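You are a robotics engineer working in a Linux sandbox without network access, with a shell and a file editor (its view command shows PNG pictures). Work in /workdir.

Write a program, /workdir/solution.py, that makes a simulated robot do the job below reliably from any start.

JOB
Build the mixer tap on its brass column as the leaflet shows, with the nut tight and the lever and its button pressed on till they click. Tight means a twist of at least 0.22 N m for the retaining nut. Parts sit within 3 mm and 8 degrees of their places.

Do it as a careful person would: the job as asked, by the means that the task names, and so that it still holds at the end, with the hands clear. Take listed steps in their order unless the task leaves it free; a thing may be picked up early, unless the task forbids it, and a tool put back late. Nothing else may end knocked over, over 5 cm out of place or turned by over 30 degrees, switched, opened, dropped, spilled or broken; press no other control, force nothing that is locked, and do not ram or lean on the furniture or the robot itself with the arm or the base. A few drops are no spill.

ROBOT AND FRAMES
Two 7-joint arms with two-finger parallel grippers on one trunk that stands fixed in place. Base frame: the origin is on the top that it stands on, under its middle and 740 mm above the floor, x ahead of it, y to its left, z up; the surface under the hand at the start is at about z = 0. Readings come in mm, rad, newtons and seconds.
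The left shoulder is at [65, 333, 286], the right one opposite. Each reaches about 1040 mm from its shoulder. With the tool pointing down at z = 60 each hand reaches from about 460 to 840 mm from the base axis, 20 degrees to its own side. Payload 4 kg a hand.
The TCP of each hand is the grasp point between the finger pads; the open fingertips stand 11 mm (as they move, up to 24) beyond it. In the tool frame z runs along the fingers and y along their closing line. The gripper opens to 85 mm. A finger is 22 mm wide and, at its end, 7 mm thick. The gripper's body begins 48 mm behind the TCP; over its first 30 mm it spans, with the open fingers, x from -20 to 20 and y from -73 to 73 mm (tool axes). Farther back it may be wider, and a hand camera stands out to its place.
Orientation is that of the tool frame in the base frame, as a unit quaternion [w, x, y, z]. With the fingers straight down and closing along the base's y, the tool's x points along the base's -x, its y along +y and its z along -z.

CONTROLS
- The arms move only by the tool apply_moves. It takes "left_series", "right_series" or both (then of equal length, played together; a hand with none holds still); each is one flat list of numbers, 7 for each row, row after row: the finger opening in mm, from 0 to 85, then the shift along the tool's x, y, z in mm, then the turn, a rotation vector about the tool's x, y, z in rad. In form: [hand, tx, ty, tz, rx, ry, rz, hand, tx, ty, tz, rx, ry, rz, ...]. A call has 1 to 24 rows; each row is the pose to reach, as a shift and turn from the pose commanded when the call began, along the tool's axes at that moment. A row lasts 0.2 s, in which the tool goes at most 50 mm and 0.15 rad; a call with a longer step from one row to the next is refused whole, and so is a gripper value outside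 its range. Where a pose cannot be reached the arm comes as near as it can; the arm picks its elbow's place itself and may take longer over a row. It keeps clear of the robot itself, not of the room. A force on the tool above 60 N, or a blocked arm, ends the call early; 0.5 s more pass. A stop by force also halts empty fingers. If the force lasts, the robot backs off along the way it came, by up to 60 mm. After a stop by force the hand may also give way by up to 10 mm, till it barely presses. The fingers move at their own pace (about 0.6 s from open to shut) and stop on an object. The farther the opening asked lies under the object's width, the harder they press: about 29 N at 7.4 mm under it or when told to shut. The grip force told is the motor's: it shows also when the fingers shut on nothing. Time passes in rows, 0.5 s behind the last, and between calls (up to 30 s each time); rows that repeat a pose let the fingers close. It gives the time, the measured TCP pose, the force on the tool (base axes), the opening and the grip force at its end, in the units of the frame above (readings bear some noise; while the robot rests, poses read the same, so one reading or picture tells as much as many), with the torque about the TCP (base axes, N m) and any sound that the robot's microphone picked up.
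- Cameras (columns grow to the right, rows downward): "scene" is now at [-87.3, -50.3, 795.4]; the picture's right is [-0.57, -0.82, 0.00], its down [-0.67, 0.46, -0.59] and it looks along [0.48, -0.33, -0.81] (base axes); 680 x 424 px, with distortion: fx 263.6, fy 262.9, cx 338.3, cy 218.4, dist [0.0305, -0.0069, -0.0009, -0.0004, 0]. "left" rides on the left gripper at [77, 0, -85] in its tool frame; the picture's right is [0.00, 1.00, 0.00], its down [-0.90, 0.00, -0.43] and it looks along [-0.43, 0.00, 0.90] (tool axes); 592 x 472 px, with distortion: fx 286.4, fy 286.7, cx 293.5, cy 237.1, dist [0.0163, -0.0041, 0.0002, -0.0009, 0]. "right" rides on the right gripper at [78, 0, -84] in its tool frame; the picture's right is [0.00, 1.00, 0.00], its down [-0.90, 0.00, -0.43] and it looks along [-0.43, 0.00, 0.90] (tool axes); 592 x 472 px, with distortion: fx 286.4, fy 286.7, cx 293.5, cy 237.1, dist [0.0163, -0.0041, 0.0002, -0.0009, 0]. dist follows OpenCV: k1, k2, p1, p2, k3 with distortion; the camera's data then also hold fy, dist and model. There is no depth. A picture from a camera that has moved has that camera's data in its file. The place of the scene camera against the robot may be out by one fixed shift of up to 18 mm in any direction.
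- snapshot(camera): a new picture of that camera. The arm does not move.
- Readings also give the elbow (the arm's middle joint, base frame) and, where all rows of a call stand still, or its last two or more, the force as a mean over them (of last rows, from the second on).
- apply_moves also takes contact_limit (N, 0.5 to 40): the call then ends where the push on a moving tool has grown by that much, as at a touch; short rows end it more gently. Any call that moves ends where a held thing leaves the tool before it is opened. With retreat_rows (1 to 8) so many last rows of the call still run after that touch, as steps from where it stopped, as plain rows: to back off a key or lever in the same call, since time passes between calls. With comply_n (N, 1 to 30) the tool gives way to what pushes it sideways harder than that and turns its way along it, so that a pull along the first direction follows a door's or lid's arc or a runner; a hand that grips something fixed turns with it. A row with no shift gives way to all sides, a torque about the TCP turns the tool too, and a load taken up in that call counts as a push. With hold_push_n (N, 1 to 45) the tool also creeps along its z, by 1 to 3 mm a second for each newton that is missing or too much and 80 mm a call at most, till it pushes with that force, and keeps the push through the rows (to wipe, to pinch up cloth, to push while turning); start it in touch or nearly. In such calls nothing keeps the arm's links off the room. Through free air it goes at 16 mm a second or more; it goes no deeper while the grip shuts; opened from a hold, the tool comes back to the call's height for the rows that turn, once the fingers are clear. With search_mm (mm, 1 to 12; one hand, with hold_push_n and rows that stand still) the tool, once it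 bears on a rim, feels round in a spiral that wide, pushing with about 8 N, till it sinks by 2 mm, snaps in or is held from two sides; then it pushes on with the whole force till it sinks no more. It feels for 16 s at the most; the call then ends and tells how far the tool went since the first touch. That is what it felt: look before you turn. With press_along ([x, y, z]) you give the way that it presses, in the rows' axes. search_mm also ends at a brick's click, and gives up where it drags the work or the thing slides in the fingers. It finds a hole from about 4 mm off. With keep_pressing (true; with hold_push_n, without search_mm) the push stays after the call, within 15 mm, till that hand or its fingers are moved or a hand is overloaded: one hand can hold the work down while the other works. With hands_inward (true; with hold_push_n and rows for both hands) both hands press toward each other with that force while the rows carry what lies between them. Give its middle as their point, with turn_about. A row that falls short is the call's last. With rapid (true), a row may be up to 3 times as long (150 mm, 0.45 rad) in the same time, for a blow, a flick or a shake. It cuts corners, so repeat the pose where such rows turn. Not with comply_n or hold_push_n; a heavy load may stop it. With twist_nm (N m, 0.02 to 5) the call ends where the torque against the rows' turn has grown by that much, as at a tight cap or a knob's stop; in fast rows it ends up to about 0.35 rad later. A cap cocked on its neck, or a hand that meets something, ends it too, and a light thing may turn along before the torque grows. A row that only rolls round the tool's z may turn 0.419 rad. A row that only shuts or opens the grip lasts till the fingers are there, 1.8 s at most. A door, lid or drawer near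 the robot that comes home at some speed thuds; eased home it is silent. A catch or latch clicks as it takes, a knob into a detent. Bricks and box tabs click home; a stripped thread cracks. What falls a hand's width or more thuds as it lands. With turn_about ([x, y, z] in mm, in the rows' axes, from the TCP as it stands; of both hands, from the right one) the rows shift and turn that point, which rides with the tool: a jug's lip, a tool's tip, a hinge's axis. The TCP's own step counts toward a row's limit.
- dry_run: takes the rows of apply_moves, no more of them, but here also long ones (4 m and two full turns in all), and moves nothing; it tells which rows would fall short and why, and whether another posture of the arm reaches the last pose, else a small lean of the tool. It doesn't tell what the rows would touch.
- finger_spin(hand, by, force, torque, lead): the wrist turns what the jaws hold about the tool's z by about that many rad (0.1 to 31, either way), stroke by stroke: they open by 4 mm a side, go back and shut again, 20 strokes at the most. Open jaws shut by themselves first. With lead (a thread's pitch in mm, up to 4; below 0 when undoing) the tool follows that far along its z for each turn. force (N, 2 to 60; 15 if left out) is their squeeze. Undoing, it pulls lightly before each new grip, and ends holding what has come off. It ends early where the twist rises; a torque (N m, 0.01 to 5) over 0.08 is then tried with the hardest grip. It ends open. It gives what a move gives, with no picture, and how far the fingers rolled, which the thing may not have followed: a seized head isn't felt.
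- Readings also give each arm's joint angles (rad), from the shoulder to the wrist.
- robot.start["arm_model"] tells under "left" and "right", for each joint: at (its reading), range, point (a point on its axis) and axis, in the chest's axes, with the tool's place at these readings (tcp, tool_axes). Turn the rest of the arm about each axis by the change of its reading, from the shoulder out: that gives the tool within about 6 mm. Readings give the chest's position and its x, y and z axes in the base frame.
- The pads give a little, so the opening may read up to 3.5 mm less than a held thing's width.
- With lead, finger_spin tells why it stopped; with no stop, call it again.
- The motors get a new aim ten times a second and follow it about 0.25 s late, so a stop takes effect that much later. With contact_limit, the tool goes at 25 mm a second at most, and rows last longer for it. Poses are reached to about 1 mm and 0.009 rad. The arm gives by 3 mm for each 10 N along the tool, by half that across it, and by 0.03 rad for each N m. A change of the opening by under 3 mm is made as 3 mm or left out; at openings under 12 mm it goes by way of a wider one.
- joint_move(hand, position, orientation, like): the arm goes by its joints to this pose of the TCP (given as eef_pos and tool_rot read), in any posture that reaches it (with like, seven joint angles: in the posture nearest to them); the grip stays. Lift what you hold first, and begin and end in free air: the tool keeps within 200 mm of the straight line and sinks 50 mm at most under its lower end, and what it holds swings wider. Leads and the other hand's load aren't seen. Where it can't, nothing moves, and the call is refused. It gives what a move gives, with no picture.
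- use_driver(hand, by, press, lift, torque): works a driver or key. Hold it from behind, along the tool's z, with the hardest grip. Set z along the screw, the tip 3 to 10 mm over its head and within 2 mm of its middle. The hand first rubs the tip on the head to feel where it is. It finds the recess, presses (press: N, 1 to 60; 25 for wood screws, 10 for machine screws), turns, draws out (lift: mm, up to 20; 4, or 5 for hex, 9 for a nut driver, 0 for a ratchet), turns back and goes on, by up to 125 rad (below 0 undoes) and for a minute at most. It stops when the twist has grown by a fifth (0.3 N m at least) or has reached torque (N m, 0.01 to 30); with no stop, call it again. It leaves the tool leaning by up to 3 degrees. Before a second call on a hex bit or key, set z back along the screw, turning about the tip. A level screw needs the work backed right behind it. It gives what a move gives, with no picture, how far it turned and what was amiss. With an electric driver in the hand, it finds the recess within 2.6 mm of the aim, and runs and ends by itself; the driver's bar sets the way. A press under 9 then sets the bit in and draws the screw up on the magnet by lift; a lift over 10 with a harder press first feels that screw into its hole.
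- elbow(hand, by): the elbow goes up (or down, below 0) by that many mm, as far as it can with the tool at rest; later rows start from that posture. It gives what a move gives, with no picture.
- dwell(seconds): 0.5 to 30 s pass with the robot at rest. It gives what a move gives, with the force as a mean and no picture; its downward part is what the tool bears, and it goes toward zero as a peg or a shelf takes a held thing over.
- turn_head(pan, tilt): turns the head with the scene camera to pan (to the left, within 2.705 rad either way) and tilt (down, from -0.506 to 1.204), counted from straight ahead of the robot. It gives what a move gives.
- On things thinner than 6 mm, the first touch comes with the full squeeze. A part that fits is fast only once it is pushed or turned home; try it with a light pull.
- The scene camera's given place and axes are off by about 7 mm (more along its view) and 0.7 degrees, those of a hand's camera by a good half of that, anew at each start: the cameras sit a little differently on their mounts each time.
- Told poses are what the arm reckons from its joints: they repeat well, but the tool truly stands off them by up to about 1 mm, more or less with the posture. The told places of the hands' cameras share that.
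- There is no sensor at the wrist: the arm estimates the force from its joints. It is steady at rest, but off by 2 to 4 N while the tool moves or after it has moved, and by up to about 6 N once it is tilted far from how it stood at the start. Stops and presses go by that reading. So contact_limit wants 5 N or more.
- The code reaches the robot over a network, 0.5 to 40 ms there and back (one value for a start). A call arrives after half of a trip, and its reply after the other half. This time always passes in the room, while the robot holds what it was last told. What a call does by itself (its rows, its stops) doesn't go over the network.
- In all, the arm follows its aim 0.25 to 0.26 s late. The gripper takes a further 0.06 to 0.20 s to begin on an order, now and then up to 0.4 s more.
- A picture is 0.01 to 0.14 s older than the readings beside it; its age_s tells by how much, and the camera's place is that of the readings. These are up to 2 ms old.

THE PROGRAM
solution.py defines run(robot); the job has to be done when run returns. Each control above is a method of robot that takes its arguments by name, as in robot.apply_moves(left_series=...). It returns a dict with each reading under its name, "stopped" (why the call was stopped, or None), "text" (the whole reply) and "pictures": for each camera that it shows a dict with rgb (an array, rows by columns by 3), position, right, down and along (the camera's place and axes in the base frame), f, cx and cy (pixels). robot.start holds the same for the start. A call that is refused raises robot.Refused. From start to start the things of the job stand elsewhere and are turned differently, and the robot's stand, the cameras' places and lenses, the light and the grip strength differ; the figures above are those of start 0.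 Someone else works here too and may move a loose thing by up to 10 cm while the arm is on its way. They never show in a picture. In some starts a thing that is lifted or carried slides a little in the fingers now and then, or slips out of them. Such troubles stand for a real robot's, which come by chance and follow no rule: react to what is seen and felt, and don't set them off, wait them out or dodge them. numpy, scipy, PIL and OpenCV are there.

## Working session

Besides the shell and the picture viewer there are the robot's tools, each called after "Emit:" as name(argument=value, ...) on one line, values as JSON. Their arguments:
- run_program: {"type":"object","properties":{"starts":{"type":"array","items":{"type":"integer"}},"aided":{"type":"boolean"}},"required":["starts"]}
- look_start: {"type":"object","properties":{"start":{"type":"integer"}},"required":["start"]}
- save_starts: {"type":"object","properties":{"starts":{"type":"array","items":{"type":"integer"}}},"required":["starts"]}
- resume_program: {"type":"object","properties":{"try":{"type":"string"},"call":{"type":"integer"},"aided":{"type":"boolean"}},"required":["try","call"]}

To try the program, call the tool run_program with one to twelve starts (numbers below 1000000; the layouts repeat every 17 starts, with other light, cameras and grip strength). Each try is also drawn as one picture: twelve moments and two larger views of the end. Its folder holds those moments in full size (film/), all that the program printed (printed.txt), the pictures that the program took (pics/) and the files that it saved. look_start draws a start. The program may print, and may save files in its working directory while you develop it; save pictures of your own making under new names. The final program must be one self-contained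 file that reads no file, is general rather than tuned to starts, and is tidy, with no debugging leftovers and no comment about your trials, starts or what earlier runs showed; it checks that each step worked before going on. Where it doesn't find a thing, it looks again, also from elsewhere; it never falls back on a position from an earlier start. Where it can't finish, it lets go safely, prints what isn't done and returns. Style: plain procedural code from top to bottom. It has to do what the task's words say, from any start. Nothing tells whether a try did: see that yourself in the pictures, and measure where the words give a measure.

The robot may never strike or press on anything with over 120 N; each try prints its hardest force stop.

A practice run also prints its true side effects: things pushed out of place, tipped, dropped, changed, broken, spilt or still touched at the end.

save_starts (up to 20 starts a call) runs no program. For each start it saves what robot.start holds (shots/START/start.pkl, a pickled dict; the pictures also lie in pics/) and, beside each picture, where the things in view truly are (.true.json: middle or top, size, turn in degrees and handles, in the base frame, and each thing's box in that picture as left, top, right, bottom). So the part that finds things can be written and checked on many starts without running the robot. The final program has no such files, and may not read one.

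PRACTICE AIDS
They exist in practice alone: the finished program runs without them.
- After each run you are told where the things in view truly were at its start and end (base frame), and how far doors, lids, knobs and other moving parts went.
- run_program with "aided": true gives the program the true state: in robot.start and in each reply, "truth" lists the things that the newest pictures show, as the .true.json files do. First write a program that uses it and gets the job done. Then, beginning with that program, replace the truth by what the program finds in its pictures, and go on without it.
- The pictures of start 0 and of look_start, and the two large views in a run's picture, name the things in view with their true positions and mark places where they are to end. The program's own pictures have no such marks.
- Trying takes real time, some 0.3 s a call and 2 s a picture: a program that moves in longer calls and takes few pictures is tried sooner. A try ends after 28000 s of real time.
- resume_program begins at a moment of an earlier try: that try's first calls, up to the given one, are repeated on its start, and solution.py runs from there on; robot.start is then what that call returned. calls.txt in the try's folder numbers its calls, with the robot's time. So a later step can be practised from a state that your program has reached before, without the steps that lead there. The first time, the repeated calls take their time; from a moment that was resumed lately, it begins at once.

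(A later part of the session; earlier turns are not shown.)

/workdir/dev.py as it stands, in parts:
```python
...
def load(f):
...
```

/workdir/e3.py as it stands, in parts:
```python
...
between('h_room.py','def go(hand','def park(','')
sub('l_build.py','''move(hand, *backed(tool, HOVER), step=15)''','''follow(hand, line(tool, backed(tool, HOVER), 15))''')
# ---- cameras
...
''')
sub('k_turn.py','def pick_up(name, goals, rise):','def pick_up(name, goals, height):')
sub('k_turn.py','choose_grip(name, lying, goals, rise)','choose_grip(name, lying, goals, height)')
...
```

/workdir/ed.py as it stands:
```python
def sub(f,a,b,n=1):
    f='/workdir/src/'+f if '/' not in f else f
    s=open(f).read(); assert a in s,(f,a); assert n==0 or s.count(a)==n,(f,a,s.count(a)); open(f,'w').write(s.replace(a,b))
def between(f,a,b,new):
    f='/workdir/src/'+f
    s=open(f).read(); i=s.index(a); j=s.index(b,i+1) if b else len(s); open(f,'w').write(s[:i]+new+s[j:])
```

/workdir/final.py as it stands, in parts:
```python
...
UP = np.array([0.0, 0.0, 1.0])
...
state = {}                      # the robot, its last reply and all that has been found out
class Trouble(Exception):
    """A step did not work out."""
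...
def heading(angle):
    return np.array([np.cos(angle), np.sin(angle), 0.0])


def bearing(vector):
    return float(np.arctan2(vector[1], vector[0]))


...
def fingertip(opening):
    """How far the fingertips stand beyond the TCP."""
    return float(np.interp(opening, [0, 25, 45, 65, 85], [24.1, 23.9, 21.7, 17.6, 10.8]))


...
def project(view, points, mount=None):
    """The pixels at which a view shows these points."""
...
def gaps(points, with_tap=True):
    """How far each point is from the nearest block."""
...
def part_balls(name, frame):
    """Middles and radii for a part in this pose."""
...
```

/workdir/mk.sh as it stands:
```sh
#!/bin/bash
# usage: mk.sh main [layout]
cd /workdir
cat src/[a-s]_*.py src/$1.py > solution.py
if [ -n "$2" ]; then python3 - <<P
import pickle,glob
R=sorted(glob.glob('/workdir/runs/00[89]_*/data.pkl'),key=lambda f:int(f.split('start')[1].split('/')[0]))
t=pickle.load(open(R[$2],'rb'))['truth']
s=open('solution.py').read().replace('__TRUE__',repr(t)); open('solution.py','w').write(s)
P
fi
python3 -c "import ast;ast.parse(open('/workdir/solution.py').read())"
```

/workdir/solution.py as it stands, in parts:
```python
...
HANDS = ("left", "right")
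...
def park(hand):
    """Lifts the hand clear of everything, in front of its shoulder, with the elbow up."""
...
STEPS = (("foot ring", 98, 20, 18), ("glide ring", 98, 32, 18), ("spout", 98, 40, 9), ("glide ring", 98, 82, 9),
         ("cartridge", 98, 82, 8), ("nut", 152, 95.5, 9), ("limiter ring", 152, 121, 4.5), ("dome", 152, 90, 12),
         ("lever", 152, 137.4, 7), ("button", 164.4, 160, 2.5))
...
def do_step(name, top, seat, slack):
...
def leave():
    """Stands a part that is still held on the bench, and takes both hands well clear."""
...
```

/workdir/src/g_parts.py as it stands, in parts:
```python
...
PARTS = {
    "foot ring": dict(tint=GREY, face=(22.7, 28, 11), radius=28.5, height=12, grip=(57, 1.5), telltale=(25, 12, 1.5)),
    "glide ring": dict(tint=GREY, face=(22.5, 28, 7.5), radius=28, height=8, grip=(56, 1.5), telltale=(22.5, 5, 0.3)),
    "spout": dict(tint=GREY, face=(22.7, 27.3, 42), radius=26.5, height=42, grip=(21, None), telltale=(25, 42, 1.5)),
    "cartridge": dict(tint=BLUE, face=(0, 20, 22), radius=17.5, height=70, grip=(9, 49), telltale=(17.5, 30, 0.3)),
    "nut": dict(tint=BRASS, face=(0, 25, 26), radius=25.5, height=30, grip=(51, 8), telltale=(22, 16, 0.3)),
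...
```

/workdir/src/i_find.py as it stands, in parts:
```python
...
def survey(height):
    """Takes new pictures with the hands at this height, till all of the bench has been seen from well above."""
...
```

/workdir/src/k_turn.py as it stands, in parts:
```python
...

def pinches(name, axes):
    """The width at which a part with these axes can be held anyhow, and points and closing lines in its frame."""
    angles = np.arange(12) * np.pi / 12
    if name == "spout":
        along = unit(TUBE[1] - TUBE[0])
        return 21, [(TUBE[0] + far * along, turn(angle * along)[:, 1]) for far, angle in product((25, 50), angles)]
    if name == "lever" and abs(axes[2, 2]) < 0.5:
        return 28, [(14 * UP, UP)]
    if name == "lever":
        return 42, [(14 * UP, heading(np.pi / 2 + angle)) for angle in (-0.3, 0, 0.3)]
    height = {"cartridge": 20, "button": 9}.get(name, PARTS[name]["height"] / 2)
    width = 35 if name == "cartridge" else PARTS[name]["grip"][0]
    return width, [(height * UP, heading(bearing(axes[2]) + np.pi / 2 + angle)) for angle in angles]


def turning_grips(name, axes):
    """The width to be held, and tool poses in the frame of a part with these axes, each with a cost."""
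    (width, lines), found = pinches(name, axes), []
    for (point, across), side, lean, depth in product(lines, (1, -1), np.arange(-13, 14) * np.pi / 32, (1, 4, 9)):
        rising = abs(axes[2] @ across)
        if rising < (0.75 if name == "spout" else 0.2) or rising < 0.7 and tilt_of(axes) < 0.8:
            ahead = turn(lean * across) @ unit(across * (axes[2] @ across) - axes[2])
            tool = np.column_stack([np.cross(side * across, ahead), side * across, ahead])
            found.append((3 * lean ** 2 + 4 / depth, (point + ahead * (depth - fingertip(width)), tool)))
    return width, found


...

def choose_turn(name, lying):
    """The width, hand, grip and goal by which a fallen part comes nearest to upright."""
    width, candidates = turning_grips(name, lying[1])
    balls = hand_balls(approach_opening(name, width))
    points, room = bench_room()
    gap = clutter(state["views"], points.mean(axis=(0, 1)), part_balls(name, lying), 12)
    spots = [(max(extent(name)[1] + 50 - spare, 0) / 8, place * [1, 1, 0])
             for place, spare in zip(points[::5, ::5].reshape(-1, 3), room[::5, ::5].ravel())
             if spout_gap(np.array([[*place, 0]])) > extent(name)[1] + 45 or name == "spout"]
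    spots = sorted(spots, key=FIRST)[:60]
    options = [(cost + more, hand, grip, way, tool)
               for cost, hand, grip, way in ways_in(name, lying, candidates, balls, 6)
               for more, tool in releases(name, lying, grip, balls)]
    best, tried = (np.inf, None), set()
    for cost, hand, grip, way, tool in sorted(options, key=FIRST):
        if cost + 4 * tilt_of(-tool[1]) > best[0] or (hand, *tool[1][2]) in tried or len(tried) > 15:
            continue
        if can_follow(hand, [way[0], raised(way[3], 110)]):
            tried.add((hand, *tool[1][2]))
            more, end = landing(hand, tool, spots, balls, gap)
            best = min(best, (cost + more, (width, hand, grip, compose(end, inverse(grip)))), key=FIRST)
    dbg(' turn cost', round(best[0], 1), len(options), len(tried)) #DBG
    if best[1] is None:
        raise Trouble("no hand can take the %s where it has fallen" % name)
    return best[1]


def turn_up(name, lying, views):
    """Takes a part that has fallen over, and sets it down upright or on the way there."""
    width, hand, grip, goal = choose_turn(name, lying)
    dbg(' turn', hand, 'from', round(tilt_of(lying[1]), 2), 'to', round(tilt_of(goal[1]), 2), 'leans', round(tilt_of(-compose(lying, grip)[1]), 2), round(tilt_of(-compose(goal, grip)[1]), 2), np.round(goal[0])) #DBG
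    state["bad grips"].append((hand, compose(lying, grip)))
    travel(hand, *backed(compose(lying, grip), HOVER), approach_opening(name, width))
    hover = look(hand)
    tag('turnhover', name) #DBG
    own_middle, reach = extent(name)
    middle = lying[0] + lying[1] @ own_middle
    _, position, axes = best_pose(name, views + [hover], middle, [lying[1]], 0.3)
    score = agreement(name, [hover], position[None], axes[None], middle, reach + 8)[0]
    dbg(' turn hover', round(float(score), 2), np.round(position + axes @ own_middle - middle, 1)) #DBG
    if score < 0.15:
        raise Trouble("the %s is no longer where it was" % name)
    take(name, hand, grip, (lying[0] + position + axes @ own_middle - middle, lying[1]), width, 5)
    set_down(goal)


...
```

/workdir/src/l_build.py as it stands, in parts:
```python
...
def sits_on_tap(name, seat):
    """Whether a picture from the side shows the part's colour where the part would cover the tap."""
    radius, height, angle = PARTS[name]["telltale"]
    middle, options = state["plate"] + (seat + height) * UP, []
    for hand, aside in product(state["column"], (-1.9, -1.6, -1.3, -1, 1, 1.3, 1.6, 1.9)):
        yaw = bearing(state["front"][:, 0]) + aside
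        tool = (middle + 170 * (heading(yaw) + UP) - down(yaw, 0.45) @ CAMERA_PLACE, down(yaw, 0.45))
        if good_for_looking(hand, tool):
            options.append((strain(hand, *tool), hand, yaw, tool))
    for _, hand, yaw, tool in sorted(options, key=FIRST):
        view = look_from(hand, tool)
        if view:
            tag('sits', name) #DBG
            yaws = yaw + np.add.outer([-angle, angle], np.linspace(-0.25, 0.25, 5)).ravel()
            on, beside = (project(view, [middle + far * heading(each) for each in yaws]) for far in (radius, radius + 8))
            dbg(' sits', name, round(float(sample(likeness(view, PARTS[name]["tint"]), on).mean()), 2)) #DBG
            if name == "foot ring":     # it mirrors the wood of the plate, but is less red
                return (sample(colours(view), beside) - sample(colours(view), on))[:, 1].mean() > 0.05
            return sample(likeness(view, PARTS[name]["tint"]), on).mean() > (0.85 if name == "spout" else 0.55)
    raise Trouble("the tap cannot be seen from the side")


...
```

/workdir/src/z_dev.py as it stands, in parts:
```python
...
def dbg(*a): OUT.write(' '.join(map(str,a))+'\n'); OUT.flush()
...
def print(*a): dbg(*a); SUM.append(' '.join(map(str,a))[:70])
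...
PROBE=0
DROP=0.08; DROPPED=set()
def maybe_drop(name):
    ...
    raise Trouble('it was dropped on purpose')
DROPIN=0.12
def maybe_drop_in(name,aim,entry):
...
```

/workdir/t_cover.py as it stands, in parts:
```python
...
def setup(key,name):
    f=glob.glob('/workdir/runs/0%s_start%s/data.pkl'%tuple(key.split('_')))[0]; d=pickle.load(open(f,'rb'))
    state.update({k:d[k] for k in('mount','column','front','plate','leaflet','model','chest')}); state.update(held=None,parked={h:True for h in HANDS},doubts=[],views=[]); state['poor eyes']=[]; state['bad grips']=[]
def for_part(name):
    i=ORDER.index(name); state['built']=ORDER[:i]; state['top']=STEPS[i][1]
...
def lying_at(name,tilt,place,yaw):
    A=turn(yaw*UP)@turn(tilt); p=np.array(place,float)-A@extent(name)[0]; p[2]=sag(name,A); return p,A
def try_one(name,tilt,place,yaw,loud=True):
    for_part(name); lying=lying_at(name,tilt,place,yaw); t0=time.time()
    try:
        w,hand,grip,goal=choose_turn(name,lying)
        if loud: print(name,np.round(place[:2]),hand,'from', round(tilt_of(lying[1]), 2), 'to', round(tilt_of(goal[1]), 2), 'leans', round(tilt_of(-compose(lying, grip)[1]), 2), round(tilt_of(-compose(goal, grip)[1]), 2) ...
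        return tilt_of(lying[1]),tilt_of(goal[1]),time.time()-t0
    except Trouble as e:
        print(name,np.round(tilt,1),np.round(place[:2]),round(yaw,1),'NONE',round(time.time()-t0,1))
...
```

```bash
cd /workdir && python - <<'E'
from ed import *
sub('l_build.py','''            on, beside = (project(view, [middle + far * heading(each) for each in yaws]) for far in (radius, radius + 8))
''','''            on, beside = (project(view, [middle + (radius + more) * heading(each) for each in yaws]) for more in (0, 8))
''')
sub('k_turn.py','''def pinches(name, axes):''','''def pinches(name, axes, lengthwise):''')
sub('k_turn.py','''    if name == "lever" and abs(axes[2, 2]) < 0.5:
        return 28, [(14 * UP, UP)]
''','''    if lengthwise or name == "lever" and abs(axes[2, 2]) < 0.5:
        return PARTS[name]["height"], [(PARTS[name]["height"] / 2 * UP, UP)]
''')
sub('k_turn.py','''def turning_grips(name, axes):''','''def turning_grips(name, axes, lengthwise):''')
sub('k_turn.py','''pinches(name, axes), []''','''pinches(name, axes, lengthwise), []''')
sub('k_turn.py','''def choose_turn(name, lying):
    """The width, hand, grip and goal by which a fallen part comes nearest to upright."""
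    width, candidates = turning_grips(name, lying[1])
''','''def choose_turn(name, lying, lengthwise):
    """The width, hand, grip and goal by which a fallen part comes nearest to upright, or None."""
    width, candidates = turning_grips(name, lying[1], lengthwise)
''')
sub('k_turn.py','''    if best[1] is None:
        raise Trouble("no hand can take the %s where it has fallen" % name)
    return best[1]
''','''    return best[1]
''')
sub('k_turn.py','''    """Takes a part that has fallen over, and sets it down upright or on the way there."""
    width, hand, grip, goal = choose_turn(name, lying)
''','''    """Takes a fallen part and sets it down upright, or on the way there. One that is hemmed in is taken by its ends."""
    choice = choose_turn(name, lying, False) or choose_turn(name, lying, True)
    if choice is None:
        raise Trouble("no hand can take the %s where it has fallen" % name)
    width, hand, grip, goal = choice
''')
E
cat t_cover.py; cat dev.py; grep -n "" runs/049_start3413/calls.txt | sed -n 312,322p
```

```text
exec(open('dev.py').read())
import random
def dbg(*a): pass
def seen_empty(views,points): return (points[...,0]>-60)&(points[...,0]<640)
ORDER=[s[0] for s in STEPS]
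def setup(key,name):
    f=glob.glob('/workdir/runs/0%s_start%s/data.pkl'%tuple(key.split('_')))[0]; d=pickle.load(open(f,'rb'))
    state.update({k:d[k] for k in('mount','column','front','plate','leaflet','model','chest')}); state.update(held=None,parked={h:True for h in HANDS},doubts=[],views=[]); state['poor eyes']=[]; state['bad grips']=[]
def for_part(name):
    i=ORDER.index(name); state['built']=ORDER[:i]; state['top']=STEPS[i][1]
CASES=[('button',(0,np.pi,0)),('button',(0,np.pi/2,0)),('button',(0,0.93,0)),('lever',(0,np.pi-0.07,0)),('lever',(np.pi/2,0,0)),('cartridge',(0,np.pi/2,0)),('nut',(0,np.pi,0)),('nut',(0,np.pi/2,0)),('dome',(0,np.pi/2,0)),('dome',(0,np.pi,0)),('limiter ring',(0,np.pi/2,0))]
def lying_at(name,tilt,place,yaw):
    A=turn(yaw*UP)@turn(tilt); p=np.array(place,float)-A@extent(name)[0]; p[2]=sag(name,A); return p,A
def try_one(name,tilt,place,yaw,loud=True):
    for_part(name); lying=lying_at(name,tilt,place,yaw); t0=time.time()
    try:
        w,hand,grip,goal=choose_turn(name,lying)
        if loud: print(name,np.round(place[:2]),hand,'from', round(tilt_of(lying[1]), 2), 'to', round(tilt_of(goal[1]), 2), 'leans', round(tilt_of(-compose(lying, grip)[1]), 2), round(tilt_of(-compose(goal, grip)[1]), 2), np.round(goal[0]),round(time.time()-t0,1))
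        return tilt_of(lying[1]),tilt_of(goal[1]),time.time()-t0
    except Trouble as e:
        print(name,np.round(tilt,1),np.round(place[:2]),round(yaw,1),'NONE',round(time.time()-t0,1))
if __name__=='__main__':
    if sys.argv[1]=='one':
        setup('43_3015','button'); try_one('button',(0,np.pi,0),(287,-81,0),0.)
    else:
        rng=np.random.default_rng(int(sys.argv[2])); n=bad=still=0; T=[]
        for key in sys.argv[1].split(','):
            setup(key,None); print('==',key,np.round(state['plate']),list(state['column']))
            for name,tilt in CASES*int(sys.argv[3]):
                for_part(name)
                while True:
                    place=np.array([rng.uniform(130,480),state['plate'][1]+rng.uniform(-380,330),0])
                    if gaps(place[None]+10*UP)[0]>45+extent(name)[1] and spout_gap(np.array([[*place,0]]))>60: break
                yaw=rng.uniform(0,6.28); r=try_one(name,tilt,place,yaw,False); n+=1
                if r is None: bad+=1
                else:
                    T.append(r[2])
                    if abs(r[0]-r[1])<0.1: still+=1; print(name,np.round(tilt,1),np.round(place[:2]),round(yaw,1),'still')
        print(n,'none',bad,'still',still,'time',np.mean(T),np.max(T))
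import pickle,json,glob,time,sys
for f in sorted(glob.glob('/workdir/src/[a-s]_*.py')): exec(compile(open(f).read(),f,'exec'))
from mont import mont
np.set_printoptions(precision=2,suppress=True,linewidth=200)
def fresh():
    state.setdefault('bench',{})
    state.update(mount={c:np.zeros(6) for c in ('left','right','scene')},offset={c:np.zeros(3) for c in ('left','right','scene')})
fresh()
def load(f):
    d=pickle.load(open(f,'rb'))
    d['log']=[View(v,rgb=cv2.imdecode(v['rgb'],1)) for v in d['log']]
    state.update(model=d['model'],chest=d['chest'])
    L=d['log']
    for a,b in zip(L,L[1:]):
        if a.get('truth') is not None and b.get('truth'):
            a['truth']=a['truth']+[t for t in b['truth'] if t['foot_top_z'][0]<10 and not any(u['name']==t['name'] and (t['name']!='glide ring' or np.linalg.norm(np.subtract(u['centre'],t['centre']))<30) for u in a['truth'])]
    return d
def bgr(v): return np.ascontiguousarray(v['rgb'][:,:,::-1])

RUNS=sorted(glob.glob('/workdir/runs/00[89]_*/data.pkl'),key=lambda f:int(f.split('start')[1].split('/')[0]))
def draw(v,pts,size=400,margin=20,extra=None,box=None):
    px=project(v,pts); 
    if box is None:
        c=(px.max(0)+px.min(0))/2; r=(px.max(0)-px.min(0)).max()/2+margin
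    else: c,r=box
    k=size/(2*r); M=np.array([[k,0,size/2-k*c[0]],[0,k,size/2-k*c[1]]])
    im=cv2.warpAffine(np.clip(shades(v)[:,:,2::-1]*[100,120,100],0,255).astype(np.uint8),M,(size,size),flags=cv2.INTER_CUBIC)
    for p in px@M[:,:2].T+M[:,2]: cv2.circle(im,(int(p[0]*8),int(p[1]*8)),8,(255,0,255),-1,cv2.LINE_AA,3)
    if extra is not None:
        for p in extra@M[:,:2].T+M[:,2]: cv2.circle(im,(int(p[0]*8),int(p[1]*8)),8,(0,255,255),-1,cv2.LINE_AA,3)
    return im
from scipy.optimize import least_squares
def geofit(views,outline,placed,guess,reaches,prior):
    """outline(x,eye)->(rows,visible); everything may depend on x"""
    x=np.array(guess,float); guess=x.copy(); prior=np.array(prior,float)
    for reach in reaches:
        E=[]
        for v in views:
            p,A,m=placed(x,v); eye=A.T@(camera_pose(v,m)[0]-p)
            rows,vis=outline(x,eye); vis=vis&in_sight(v,p+rows[:,:3]@A.T)
            if not vis.any(): continue
            r=rows[vis]; px=project(v,p+r[:,:3]@A.T,m); n=left_of(px,project(v,p+(r[:,:3]+0.1*r[:,3:6])@A.T,m))
            o,s=find_edges(v,px,n,r[:,6:],reach); E.append((v,eye,vis,px+n*o[:,None],n,np.clip((s-0.04)/0.12,0,1)))
        def res(x):
            out=[]
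            for v,eye,vis,f,n,w in E:
                p,A,m=placed(x,v); r=outline(x,eye)[0][vis]
                out.append(w*np.sum((project(v,p+r[:,:3]@A.T,m)-f)*n,1))
            return np.concatenate(out+[(x-guess)/prior*0.3])
        s=least_squares(res,x,loss='cauchy',f_scale=max(0.4,reach/4),x_scale=prior,max_nfev=12); x=s.x
    r=s.fun[:-len(x)]
    return x,float(np.median(np.abs(r))),E

import os
CAL=pickle.load(open('/workdir/cal.pkl','rb'))
_cache={}
def layout(i):
    if i not in _cache: _cache[i]=load(RUNS[i])
    d=_cache[i]; fresh(); state['bench']={}; state.update(model=d['model'],chest=d['chest'])
    state['column']={}
    for h,(c,yaw,m) in CAL[i].items(): state['mount'][h]=m; state['column'][h]=c; state['front']=turn((yaw+np.pi)*UP); state['plate']=c
    state.update(built=[],top=98,held=None,parked={h:True for h in HANDS},leaflet=leaflet_block(state['plate']+[65,0,0],0,260))
    for v in d['log']: 
        if v['tag'] in('cal','survey'): colours(v)
    return d
def seen_truth(d,v,name):
    ts=[t for t in (v['truth'] or []) if t['name']==name] or d['truth'][name]
    return min(ts,key=lambda t:np.linalg.norm(project(v,np.array(t['centre']))-[293,190]))
def crop(v,c,r,size=300,gain=1):
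    px=project(v,np.array(c,float)); k=size/(2*r*286/np.linalg.norm(camera_pose(v)[0]-c)); M=np.array([[k,0,size/2-k*px[0]],[0,k,size/2-k*px[1]]])
    return cv2.warpAffine(np.clip(shades(v)[:,:,2::-1]*[100,120,100]*gain,0,255).astype(np.uint8),M,(size,size),flags=cv2.INTER_CUBIC)
def true_pose(t):
    n=t['name']; c=np.array(t['centre'],float); A=turn(np.radians(t['yaw']-90)*UP)
    if n=='swivel spout': A=A@turn([0,np.radians(t['tilt']),0]); return c-A@[73,0,39.5],A
    c[2]=t['foot_top_z'][0]
    if n=='tap lever': c=c-37*A[:,0]
    if n=='mixer cartridge': c=c-2*A[:,0]
    return c,A
NAMES={'foot ring': 'foot ring', 'glide ring': 'glide ring', 'swivel spout': 'spout', 'mixer cartridge': 'cartridge', 'retaining nut': 'nut', 'limiter ring': 'limiter ring', 'cover dome': 'dome', 'tap lever': 'lever', 'cover button': 'button'}

def dbg(*a): print(*a)
def trace(*a): pass
def note(*a): pass
def tag(*a): pass
def run_data(r):
    f=glob.glob(f'/workdir/runs/{r}*/data.pkl')[0]; d=load(f); state['bench']={}
    state.update({k:d[k] for k in('mount','column','front','plate','leaflet')}); state.update(built=[],top=98,held=None,parked={h:True for h in HANDS},doubts=[]); state['poor eyes']=[]; state['bad grips']=[]
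    for v in d['log']:
        if v['tag'] in('cal',''): colours(v)
    fresh(); state['mount']=dict(d['mount'])
    if d.get('offset'): state['offset']=d['offset']
    else: recal(d,f)
    return d
def recal(d,f):
    g=f.replace('data.pkl','recal.pkl')
    if not os.path.exists(g):
        out={}
        for h in d['column']:
            V=[v for v in d['log'] if v['camera']==h and v['tag']=='cal']; state['offset'][h]=told_offset(V)
            out[h]=(state['offset'][h],)+fit_plate(V,d['column'][h]-state['offset'][h]*[1,1,0],bearing(-state['front'][:,0]),d['mount'][h])
        pickle.dump(out,open(g,'wb'))
    for h,(e,c,yaw,m,met) in pickle.load(open(g,'rb')).items(): state['offset'][h]=e; state['column'][h]=c; state['mount'][h]=m
PLATE={}
def plate_true(start):
    if not PLATE:
        for i in range(17):
            c=np.mean([x[0] for x in CAL[i].values()],0); PLATE[i]=np.array([round((c[0]-35)/50)*50+35,round((c[1]-15)/50)*50+15,0.])
    return PLATE[start%17]
def shot(s):
    r=pickle.load(open(f'/workdir/shots/{s}/start.pkl','rb')); fresh(); state['bench']={}; state['reply']=r
    return [as_view(c,p) for c,p in r['pictures'].items()]
def all_runs(first=8):
    """yields (label, data) with state set up"""
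    for i in range(17):
        if first>9: break
        d=layout(i); state['doubts']=[]; state['views']=[v for v in d['log'] if v['camera'] in CAL[i]]
        state['leaflet']=find_leaflet([v for v in state['views'] if v['tag'] in('cal','survey')])
        d['views']=state['views']; yield f'L{i}',d
        _cache.pop(i)
    for f in sorted(glob.glob('/workdir/runs/0*/data.pkl')):
        r=f.split('/')[3]
        if int(r[:3])<max(first,23): continue
        d=run_data(r)
        if not d['column']: continue
        d['views']=[v for v in d['log'] if v['camera'] in d['column']]; yield r[1:3]+'_'+r.split('start')[1],d
def lk_crop(d,i,n,size=220):
    v=d['log'][i]; eye=camera_pose(v)[0]; t=min([t for t in v['truth'] if NAMES.get(t['name'])==n],key=lambda t:np.hypot(*(t['centre']-eye)[:2])); c=np.array(t['centre'])
    R={'lever':65,'spout':115,'button':25,'cartridge':38,'limiter ring':30}.get(n,45)
    im=crop(v,c,R,size); px=project(v,c); r=R*286/np.linalg.norm(eye-c); k=size/(2*r); M=np.array([[k,0,size/2-k*px[0]],[0,k,size/2-k*px[1]]])
    return np.vstack([im,cv2.cvtColor((cv2.warpAffine(likeness(v,PARTS[n]['tint']),M,(size,size))*255).astype(np.uint8),8)])
def get(lab):
    return layout(int(lab[1:])) if lab[0]=='L' else run_data('0%s_start%s'%tuple(lab.split('_')))
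312:312 498.3 s apply_moves
313:313 499.6 s apply_moves
314:314 501.3 s apply_moves
315:315 501.5 s dry_run
316:316 503.3 s apply_moves
317:317 504.8 s apply_moves
318:318 507.6 s dry_run
319:319 512.2 s apply_moves
320:320 512.2 s snapshot
321:321 512.2 s dry_run
322:322 514.3 s apply_moves
```

```bash
cd /workdir && sed -i 's/w,hand,grip,goal=choose_turn(name,lying)/c=choose_turn(name,lying,False) or choose_turn(name,lying,True)\n        if c is None: raise Trouble()\n        w,hand,grip,goal=c/' t_cover.py && cat > t_hem.py <<'E'
import sys; sys.argv=[sys.argv[0]]+sys.argv[1:]; A=sys.argv[1:]
__name__='x'; exec(open('t_cover.py').read())
rng=np.random.default_rng(int(A[1])); n=bad=0
C=[('button',(0,np.pi/2,0)),('cartridge',(0,np.pi/2,0)),('nut',(0,np.pi/2,0)),('dome',(0,np.pi/2,0)),('nut',(0,np.pi,0)),('dome',(0,np.pi,0)),('button',(0,np.pi,0))]
for key in A[0].split(','):
    setup(key,None); print('==',key,np.round(state['plate']),list(state['column']))
    for name,tilt in C:
      for where in ('leaflet','plate'):
        for_part(name)
        if where=='leaflet': d=heading(0); p=state['plate']+[75,rng.choice([-1,1])*rng.uniform(115,200),0]
        else: d=heading(rng.choice([0,np.pi/2,-np.pi/2])); p=state['plate']-d*150+np.cross(d,UP)*rng.uniform(-55,55)
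        yaw=bearing(d)+np.pi/2*rng.choice([-1,1])+rng.normal(0,0.15)
        for k in range(200):
            b=part_balls(name,lying_at(name,tilt,p+d*k,yaw))
            if (gaps(b[:,:3])-b[:,3]).min()<0.5: break
        print(where,end=' '); r=try_one(name,tilt,p+d*k,yaw); n+=1; bad+=r is None
print(n,bad)
E
export OMP_NUM_THREADS=1; nproc; (python t_hem.py 49_3413 1 > /tmp/h1 2>&1 & python t_hem.py 49_3423 2 > /tmp/h2 2>&1 &  python t_hem.py 49_3429 3 > /tmp/h3 2>&1 & wait); cat /tmp/h1 /tmp/h2 /tmp/h3
```

```text
1
== 49_3413 [ 385. -435.    0.] ['right']
leaflet button [ 526. -630.] right from 1.57 to 1.57 leans 0.59 0.0 [ 256. -661.    9.] 1.0
plate button [ 406. -348.] right from 1.57 to 1.57 leans 0.79 0.0 [ 256. -661.    9.] 0.9
leaflet cartridge [ 520. -584.] right from 1.57 to 1.57 leans 0.2 0.0 [ 220. -682.   18.] 1.7
plate cartridge [0.  1.6 0. ] [ 307. -463.] -1.5 NONE 0.3
leaflet nut [ 516. -253.] right from 1.57 to 1.57 leans 0.2 0.0 [ 392. -152.   25.] 1.5
plate nut [ 301. -394.] right from 1.57 to 1.57 leans 0.39 0.39 [ 413. -157.   25.] 0.8
leaflet dome [ 514. -297.] right from 1.57 to 1.57 leans 0.2 0.0 [ 389. -146.   29.] 1.3
plate dome [ 299. -433.] right from 1.57 to 0.1 leans 1.08 0.39 [ 399. -167.    3.] 1.2
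leaflet nut [ 511. -258.] right from 3.14 to 1.57 leans 0.69 0.88 [ 392. -152.   26.] 3.0
plate nut [ 423. -331.] right from 3.14 to 1.57 leans 0.79 0.79 [ 392. -152.   25.] 5.8
leaflet dome [ 511. -603.] right from 3.14 to 1.57 leans 0.88 0.69 [ 389. -146.   29.] 8.3
plate dome [ 431. -542.] right from 3.14 to 1.57 leans 0.79 0.79 [ 389. -146.   29.] 7.6
leaflet button [ 524. -281.] right from 3.14 to 1.57 leans 0.59 0.98 [ 256. -661.    9.] 2.0
plate button [0.  3.1 0. ] [ 424. -522.] 3.0 NONE 0.6
14 2
== 49_3423 [384.  66.   0.] ['left', 'right']
leaflet button [477. 206.] left from 1.57 to 1.57 leans 0.39 0.0 [404. 242.   9.] 0.9
plate button [0.  1.6 0. ] [395. -21.] 0.2 NONE 0.4
leaflet cartridge [473. 185.] left from 1.57 to 1.57 leans 0.2 0.0 [332. 466.  18.] 2.2
plate cartridge [307.  59.] right from 1.57 to 1.57 leans 0.1 0.0 [332. -84.  18.] 1.8
leaflet nut [466. 238.] left from 1.57 to 1.57 leans 0.2 0.0 [392. 449.  26.] 1.9
plate nut [301.  14.] left from 1.57 to 0.49 leans 0.1 0.98 [400. 443.  12.] 1.0
leaflet dome [499. -65.] right from 1.57 to 0.1 leans 0.98 0.49 [ 401. -162.    3.] 3.6
plate dome [427. -39.] right from 1.57 to 0.49 leans 0.29 0.79 [ 405. -173.   14.] 2.3
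leaflet nut [461. 259.] right from 3.14 to 1.57 leans 0.79 0.79 [ 408. -177.   25.] 7.9
plate nut [341. -37.] right from 3.14 to 1.57 leans 0.88 0.69 [ 392. -151.   26.] 8.7
leaflet dome [460. 256.] right from 3.14 to 1.57 leans 0.98 0.59 [ 419. -175.   29.] 6.6
plate dome [400. -41.] right from 3.14 to 1.57 leans 0.69 0.88 [ 411. -183.   29.] 6.1
leaflet button [475. 231.] right from 3.14 to 1.57 leans 0.59 0.98 [ 404. -121.    9.] 1.9
plate button [0.  3.1 0. ] [316.  23.] -1.3 NONE 0.6
14 2
== 49_3429 [385. -35.   0.] ['left', 'right']
leaflet button [498. 100.] left from 1.57 to 1.57 leans 0.49 0.0 [404. 142.   9.] 1.3
plate button [430.  52.] left from 1.57 to 1.57 leans 0.59 0.0 [404. 142.   9.] 0.9
leaflet cartridge [490.  94.] left from 1.57 to 1.57 leans 0.39 0.0 [368. 165.  18.] 2.3
plate cartridge [307. -23.] left from 1.57 to 1.57 leans 0.1 0.0 [332. 105.  18.] 1.6
leaflet nut [ 506. -200.] right from 1.57 to 1.57 leans 0.29 0.0 [ 392. -202.   26.] 2.3
plate nut [409.  68.] left from 1.57 to 0.49 leans 0.29 0.79 [396. 179.  12.] 3.1
leaflet dome [486. 105.] left from 1.57 to 1.57 leans 0.2 0.0 [389. 116.  29.] 2.4
plate dome [299. -13.] left from 1.57 to 0.29 leans 0.49 0.79 [403. 190.   8.] 1.8
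leaflet nut [ 501. -200.] right from 3.14 to 1.57 leans 0.79 0.79 [ 408. -228.   26.] 6.6
plate nut [300.  17.] right from 3.14 to 1.57 leans 0.98 0.59 [ 400. -230.   26.] 3.2
leaflet dome [484.  88.] left from 3.14 to 1.57 leans 0.59 0.98 [411. 204.  29.] 6.4
plate dome [ 353. -142.] right from 3.14 to 1.57 leans 0.88 0.69 [ 400. -236.   29.] 6.9
leaflet button [ 514. -213.] right from 3.14 to 1.57 leans 0.59 0.98 [ 404. -221.    9.] 1.5
plate button [0.  3.1 0. ] [ 421. -122.] 0.0 NONE 0.6
14 1
```

```bash
cd /workdir && python - <<'E'
from ed import *
sub('k_turn.py','''            found.append((3 * lean ** 2 + 4 / depth, (point + ahead * (depth - fingertip(width)), tool)))
''','''            found += [(3 * lean ** 2 + 4 / depth + abs(aside), (point + tool @ [aside, 0, depth - fingertip(width)], tool))
                      for aside in ((0, -5, 5) if name == "button" else (0,))]
''')
sub('k_turn.py','''            found += [(3 * lean ** 2 + 4 / depth + abs(aside), (point + tool @ [aside, 0, depth - fingertip(width)], tool))
                      for aside in ((0, -5, 5) if name == "button" else (0,))]
''','''            for aside in (0, -5, 5) if name == "button" else (0,):
                position = point + tool @ [aside, 0, depth - fingertip(width)]
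                found.append((3 * lean ** 2 + 4 / depth + abs(aside), (position, tool)))
''')
E
export OMP_NUM_THREADS=1; sed -i "s/^for key in A/if len(A)>2: C=[c for c in C if c[0]==A[2]]*4\nfor key in A/" t_hem.py; python t_hem.py 49_3413,49_3423 1 button
```

```text
== 49_3413 [ 385. -435.    0.] ['right']
leaflet button [ 526. -630.] right from 1.57 to 1.57 leans 0.59 0.0 [ 256. -661.    9.] 1.1
plate button [ 406. -348.] right from 1.57 to 1.57 leans 0.29 0.0 [ 256. -661.    9.] 0.8
leaflet button [ 525. -584.] right from 3.14 to 1.57 leans 0.59 0.98 [ 256. -661.    9.] 1.4
plate button [0.  3.1 0. ] [ 317. -463.] -1.5 NONE 0.9
leaflet button [ 525. -253.] right from 1.57 to 1.57 leans 0.39 0.0 [ 256. -661.    9.] 0.9
plate button [0.  1.6 0. ] [ 317. -394.] -1.6 NONE 0.3
leaflet button [ 524. -297.] right from 3.14 to 1.57 leans 0.49 1.08 [ 256. -661.    9.] 1.4
plate button [0.  3.1 0. ] [ 317. -433.] -1.4 NONE 0.9
leaflet button [ 525. -258.] right from 1.57 to 1.57 leans 0.2 0.0 [ 244. -668.    9.] 1.0
plate button [ 423. -348.] right from 1.57 to 1.57 leans 0.29 0.0 [ 244. -668.    9.] 0.9
leaflet button [ 525. -603.] right from 3.14 to 1.57 leans 0.59 0.98 [ 256. -661.    9.] 1.5
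plate button [ 431. -522.] right from 3.14 to 1.57 leans 0.59 0.98 [ 256. -661.    9.] 1.8
leaflet button [ 525. -281.] right from 1.57 to 1.57 leans 0.29 0.0 [ 244. -668.    9.] 1.0
plate button [ 424. -522.] right from 1.57 to 1.57 leans 0.29 0.0 [ 256. -661.    9.] 0.8
leaflet button [ 524. -248.] right from 3.14 to 1.57 leans 0.59 0.98 [ 256. -661.    9.] 1.5
plate button [ 358. -348.] right from 3.14 to 1.57 leans 0.29 1.28 [ 394. -668.    9.] 1.3
== 49_3423 [384.  66.   0.] ['left', 'right']
leaflet button [476. 239.] left from 1.57 to 1.57 leans 0.2 0.0 [396. 229.   9.] 1.3
plate button [351. 153.] left from 1.57 to 1.57 leans 0.29 0.0 [396. 229.   9.] 1.0
leaflet button [ 658. -122.] right from 3.14 to 1.57 leans 0.59 0.98 [ 354. -121.   11.] 3.7
plate button [387. 153.] left from 3.14 to 1.57 leans 0.29 1.28 [350. 493.   9.] 2.8
leaflet button [476. 236.] left from 1.57 to 1.57 leans 0.2 0.0 [404. 242.   9.] 0.9
plate button [360. -21.] right from 1.57 to 1.57 leans 0.29 0.0 [ 396. -158.    9.] 1.1
leaflet button [474. 249.] right from 3.14 to 1.57 leans 0.59 0.98 [ 404. -121.    9.] 3.0
plate button [386. 153.] left from 3.14 to 1.57 leans 0.29 1.28 [350. 493.   9.] 2.8
leaflet button [476. 231.] left from 1.57 to 1.57 leans 0.2 0.0 [404. 242.   9.] 1.4
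plate button [430. -21.] right from 1.57 to 1.57 leans 0.49 0.0 [ 396. -158.    9.] 0.9
leaflet button [ 658. -105.] right from 3.14 to 1.57 leans 0.59 0.98 [ 354. -121.   11.] 3.5
plate button [416. 153.] left from 3.14 to 1.57 leans 0.29 1.28 [350. 493.   9.] 2.2
leaflet button [ 658. -119.] right from 1.57 to 0.0 leans 0.79 0.79 [ 400. -164.    0.] 0.8
plate button [0.  1.6 0. ] [316.  86.] -1.5 NONE 0.5
leaflet button [476. 214.] right from 3.14 to 1.57 leans 0.59 0.98 [ 404. -121.    9.] 2.7
plate button [376. -21.] left from 3.14 to 1.57 leans 0.29 1.28 [350. 493.   9.] 2.7
32 4
```

```bash
cd /workdir && cat src/y4.py
```

```text
def T(name,place):
    ts=[t for v in LOG[-4:] for t in v['truth'] or [] if t['name']==RENAME.get(name,name)]
    return min(ts,key=lambda t:np.linalg.norm((t['centre']-place)[:2])) if ts else None
def run(robot):
    global turns_left
    np.set_printoptions(precision=2,suppress=True); real=turns_left
    try:
        get_ready(robot); state['poor eyes']=[]; state['bad grips']=[]
        k=int(abs(state['plate'][1])+state['plate'][0]//50*7)//50
        names=['button','nut','dome','lever','glide ring','cartridge','limiter ring','foot ring']
        for name in [names[(k+i)%8] for i in range(8)]:
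            dbg('==',name,CALLS[0]); state['bad grips']=[]; state['poor eyes']=[]; state.pop('last seen',None)
            try:
                lying,_=locate(name); place=lying[0]+lying[1]@extent(name)[0]; want=lying
                targets={'lever':[np.pi-0.9]}.get(name,[np.pi/2]+[np.pi]*(name in('button','nut','dome')))
                for target in targets+[0,0,0]:
                    views=study(name,place); t=T(name,place); found=poses_at(name,views,place)
                    s,p,A=found[0]; place=p+A@extent(name)[0]
                    dbg('POSE',name,len(LOG)-4,'true',t and t['tilt'],[(round(float(s),2),round(np.degrees(tilt_of(A)))) for s,p,A in found],t and np.round(place-t['centre'],1))
                    if not t: break
                    tt=np.radians(t['tilt']); flip=turn([0,np.pi,0])
                    if name not in RINGS: found=[f for f in found if abs(tilt_of(f[2])-tt)<0.5] or found
                    s,p,A=found[0]
                    if name in('nut','dome') and A[:,2]@want[1][:,2]<-0.3: p,A=compose((p,A),(UP*PARTS[name]['height'],flip))
                    if min(abs(tilt_of(A)-x) for x in(0,np.pi/2,np.pi))<0.25 and name not in('lever','spout'):
                        x=min((0,np.pi/2,np.pi),key=lambda x:abs(tilt_of(A)-x)); c=p+A@extent(name)[0]; A=turn(bearing(A[:,2])*UP)@turn([0,x,0]); p=c-A@extent(name)[0]; p[2]=sag(name,A)
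                    if target==0 and (tt<0.2 or name in RINGS and tt>2.9): break
                    turns_left=real if target==0 else (lambda n,a,b:0 if (abs(tilt_of(a)-target)<0.07 and (n!='lever' or a[2,0]>0)) else np.inf)
                    state['views']=state['views'][-30:]
                    turn_up(name,(p,A),views); want=state['last seen']; place=want[0]+want[1]@extent(name)[0]
            except Trouble as e:
                dbg('TROUBLE',name,e); recover()
            survey(320)
    except Exception:
        import traceback; dbg('CRASH',traceback.format_exc()[-900:])
    finally: save()
```

```bash
cd /workdir && sed -i 's/^DROP=0.08/DROP=0/; s/^DROPIN=0.12/DROPIN=0/' src/z_dev.py && cat > mkres.py <<'E'
import pickle,sys,subprocess,numpy as np
run,step=sys.argv[1],int(sys.argv[2])
d=pickle.load(open(f'/workdir/runs/{run}/data.pkl','rb'))
np.set_printoptions(precision=8)
keep=repr({k:d[k] for k in('mount','offset','column','front','model','chest','plate','leaflet')}).replace('array(','np.array(').replace('np.np.','np.')
subprocess.run(['./mk.sh','z_dev'])
open('solution.py','a').write(f'''
def _run(robot):
    state.clear()
    state.update({{"robot": robot, "reply": robot.start, "opening": dict.fromkeys(HANDS, 85.0), "parked": dict.fromkeys(HANDS, False), "held": None, "upset": True, "bench": {{}},
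        "built": [s[0] for s in STEPS[:{step}]], "top": STEPS[{step}][1], "clicks": 0, "nut turned": 0.0, "done": {step}}})
    state.update({keep})
    try:
        for hand in HANDS: park(hand)
        survey(320)
        for step in STEPS[{step}:{step}+{sys.argv[3]}]:
            dbg('==',step[0],'call',CALLS[0]); do_step(*step)
    except Trouble as e: print('gave up',e)
    leave()
''')
E
grep -n "def survey" -A28 src/i_find.py; python mkres.py 049_start3413 5 1; tail -n 12 solution.py | cut -c1-200
```

```text
67:def survey(height):
68-    """Takes new pictures with the hands at this height, till all of the bench has been seen from well above."""
69-    points = ground(*bench_area(), 30, 10).reshape(-1, 3)
70-    points = points[gaps(points) > 15]
71-    options = []
72-    for hand, azimuth, radius, roll, lean in product(state["column"], np.linspace(-1.4, 1.4, 9), (220, 320, 420),
73-                                                     (-2.1, -1, 0, 1, 2.1), (-0.3, 0, 0.3)):
74-        tool = (shoulder(hand) * [1, 1, 0] + radius * heading(azimuth) + height * UP, down(azimuth + roll, lean))
75-        if strain(hand, *tool) < 1.5 and good_for_looking(hand, tool):
76-            eye = tool[0] + tool[1] @ CAMERA_PLACE
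77-            steep = np.clip(2.2 - 1.6 * np.linalg.norm((points - eye)[:, :2], axis=1) / eye[2], 0, 1)
78-            options.append((hand, azimuth, tool, in_frame(tool, points, 50) * steep * in_the_open(eye, points)))
79-    seen, chosen = np.zeros(len(points)), []
80-    while options:
81-        best = max(options, key=lambda option: np.maximum(option[3] - seen, 0).sum())
82-        if np.maximum(best[3] - seen, 0).sum() < 8:
83-            break
84-        seen = np.maximum(seen, best[3])
85-        chosen.append(best)
86-    views = [look_from(hand, tool) for hand, _, tool, _ in sorted(chosen, key=lambda option: option[:2])]
87-    state["views"], state["doubts"] = [view for view in views if view], []
88-    state.setdefault("first views", state["views"][:])
89-
90-
91-def bare(view):
92-    """Per pixel, 0 or 1: whether it shows the bench itself."""
93-    if "bare" not in view:
94-        red, blue = colours(view)[..., 1], colours(view)[..., 2]
95-        mask = (red > -0.2) & (red < 0.09) & (blue > -0.35) & (blue < 0.12)
        0.00762883]), 'scene': np.array([0., 0., 0., 0., 0., 0.])}, 'offset': {'left': np.array([0., 0., 0.]), 'right': np.array([ 0.16169875, -0.92077664, -0.31076193]), 'scene': np.array([0., 0., 0.
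       [-0.0020714 , -0.99999785,  0.        ],
       [ 0.        ,  0.        ,  1.        ]]), 'model': {'left': {'at': [0.80791, 0.65293, 0.07156, 0.64822, -0.04485, 1.84132, 2.37784], 'range': [[-3.05433, 3.05433], [-2.19911, 2.19911], [-3.054
       [ 1.82766449e-03,  9.99997855e-01,  9.74854574e-04],
       [-4.70625888e-01,  0.00000000e+00,  8.82332859e-01]]), np.array([ 40, 215, 150]), 0.0)})
    try:
        for hand in HANDS: park(hand)
        survey(320)
        for step in STEPS[5:5+1]:
            dbg('==',step[0],'call',CALLS[0]); do_step(*step)
    except Trouble as e: print('gave up',e)
    leave()
```

Emit:
resume_program(try="049_start3413", call=317, aided=true)

```text
start 3413: the program ran to its end; ended at 867 s after 152 calls; force stops 0; side effects: none; picture: runs/050_start3413/film.png
truly, at the start (base frame, mm): foot ring middle [239.0, -397.0, 6.0], turned -170.0 degrees; glide ring middle [280.0, 29.0, 4.0], turned 129.0 degrees; swivel spout middle [235.0, -156.0, 28.0], turned -87.0 degrees; glide ring middle [265.0, -487.0, 4.0], turned -180.0 degrees; mixer cartridge middle [309.0, -303.0, 35.0], turned -43.0 degrees; limiter ring middle [240.0, -269.0, 5.0], turned 11.0 degrees; cover dome middle [449.0, -644.0, 22.0], turned 122.0 degrees; tap lever middle [481.0, -417.0, 17.0], turned -3.0 degrees; cover button middle [275.0, -584.0, 8.0], turned 53.0 degrees; leaflet middle [628.0, -430.0, 133.0], turned -89.0 degrees; spout rest middle [395.0, -162.0, 23.0], turned 0.0 degrees; filter cartridge middle [285.0, 135.0, 48.0], turned 25.0 degrees
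truly, at the end (base frame, mm): foot ring middle [385.0, -435.0, 26.0], turned -101.0 degrees; glide ring middle [386.0, -435.0, 87.0], turned 17.0 degrees; swivel spout middle [311.0, -435.0, 78.0], turned -90.0 degrees; glide ring middle [386.0, -435.0, 36.0], turned -179.0 degrees; mixer cartridge middle [384.0, -435.0, 117.0], turned -91.0 degrees; limiter ring middle [240.0, -269.0, 5.0], turned 11.0 degrees; cover dome middle [449.0, -644.0, 22.0], turned 122.0 degrees; retaining nut middle [385.0, -435.0, 106.0], turned 76.0 degrees; tap lever middle [481.0, -417.0, 17.0], turned -3.0 degrees; cover button middle [275.0, -584.0, 8.0], turned 53.0 degrees; filter housing middle [395.0, 397.0, 93.0], turned -90.0 degrees; stained cartridge middle [395.0, 397.0, 82.0], turned -10.0 degrees; filter cartridge middle [355.0, 205.0, 48.0], turned 50.0 degrees; filter cartridge middle [255.0, 225.0, 48.0], turned 0.0 degrees; filter base middle [395.0, 465.0, 85.0], turned -90.0 degrees; leaflet middle [628.0, -430.0, 133.0], turned -89.0 degrees
```

```bash
cd /workdir && cat runs/050_start3413/log.txt | cut -c1-170; python mkfinal.py /workdir/solution.py; wc -l solution.py; cp -r src src_bak_1955
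```

```text
== nut call 37
 known [(0.17, array([ 518., -570.])), (0.14, array([400., -91.])), (0.14, array([ 386., -236.])), (0.1, array([ 516., -572.])), (0.1, array([405., -77.]))]
 study nut [ 518. -570.   15.] 10
  T near [515.0, -575.0, 26.0] 90 -177.0
 standing nut [ 515. -577.   -0.] 0.14
 poses [(0.65, 1.5), (0.68, 1.6), (0.54, 2.9)]
 turn cost inf 0 0
 turn cost 35.8 164 1
 turn right from 1.57 to 1.57 leans 0.2 0.0 [ 263. -657.   26.]
 turn hover 0.7 [-0.1 -0.1  0. ]
 shut 29.4
  T hold [-0.8 15.3 27.5] tilt 90 90 
 study nut [ 250. -665.   26.] 15
  T near [242.0, -649.0, 26.0] 90 119.0
 standing nut [ 240. -649.    0.] 0.14
 poses [(0.61, 1.0), (0.77, 1.6), (0.59, 2.4)]
 turn cost 10.1 280 4
 turn right from 1.57 to 0.49 leans 0.29 0.79 [ 257. -665.   12.]
 turn hover 0.85 [0.1 0.1 0.3]
 shut 51.5
  T hold [13.2  8.2 34.9] tilt 90 90 
 study nut [ 250. -664.   25.] 20
  T near [261.0, -658.0, 15.0] 0 44.0
 standing nut [ 261. -658.   -0.] 0.82
 plan right True 0.0 tilt 0.0 [-0.  0. 28.]
 hover [ 0.3 -0.1  0. ] 0.96
  T lying [ 0.4 -0.5 -0. ] tilt 0 0 
 shut 51.5
  T hold [ 0.6 -0.4 -0. ] tilt 0 0 
  T hold [0.4 0.2 0.4] tilt 0 0 
 lowered True 1.1
 spin None 12.008 5 -3.2 
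 spin the twist at the wrist rose to the torque asked for 6.894 5 -4.7 
 spin the twist at the wrist rose to the torque asked for 0.0 2 -5.1 
 T built [('retaining nut', [385.0, -435.0, 111.0], 0)]
calls 152 pics 26 q3 1.183 t 866.9 real 464 cpu 35 MB 255
unused ['run'] twice []
unused local in_reach {None}
2132 lines; long: []
2132 solution.py
```

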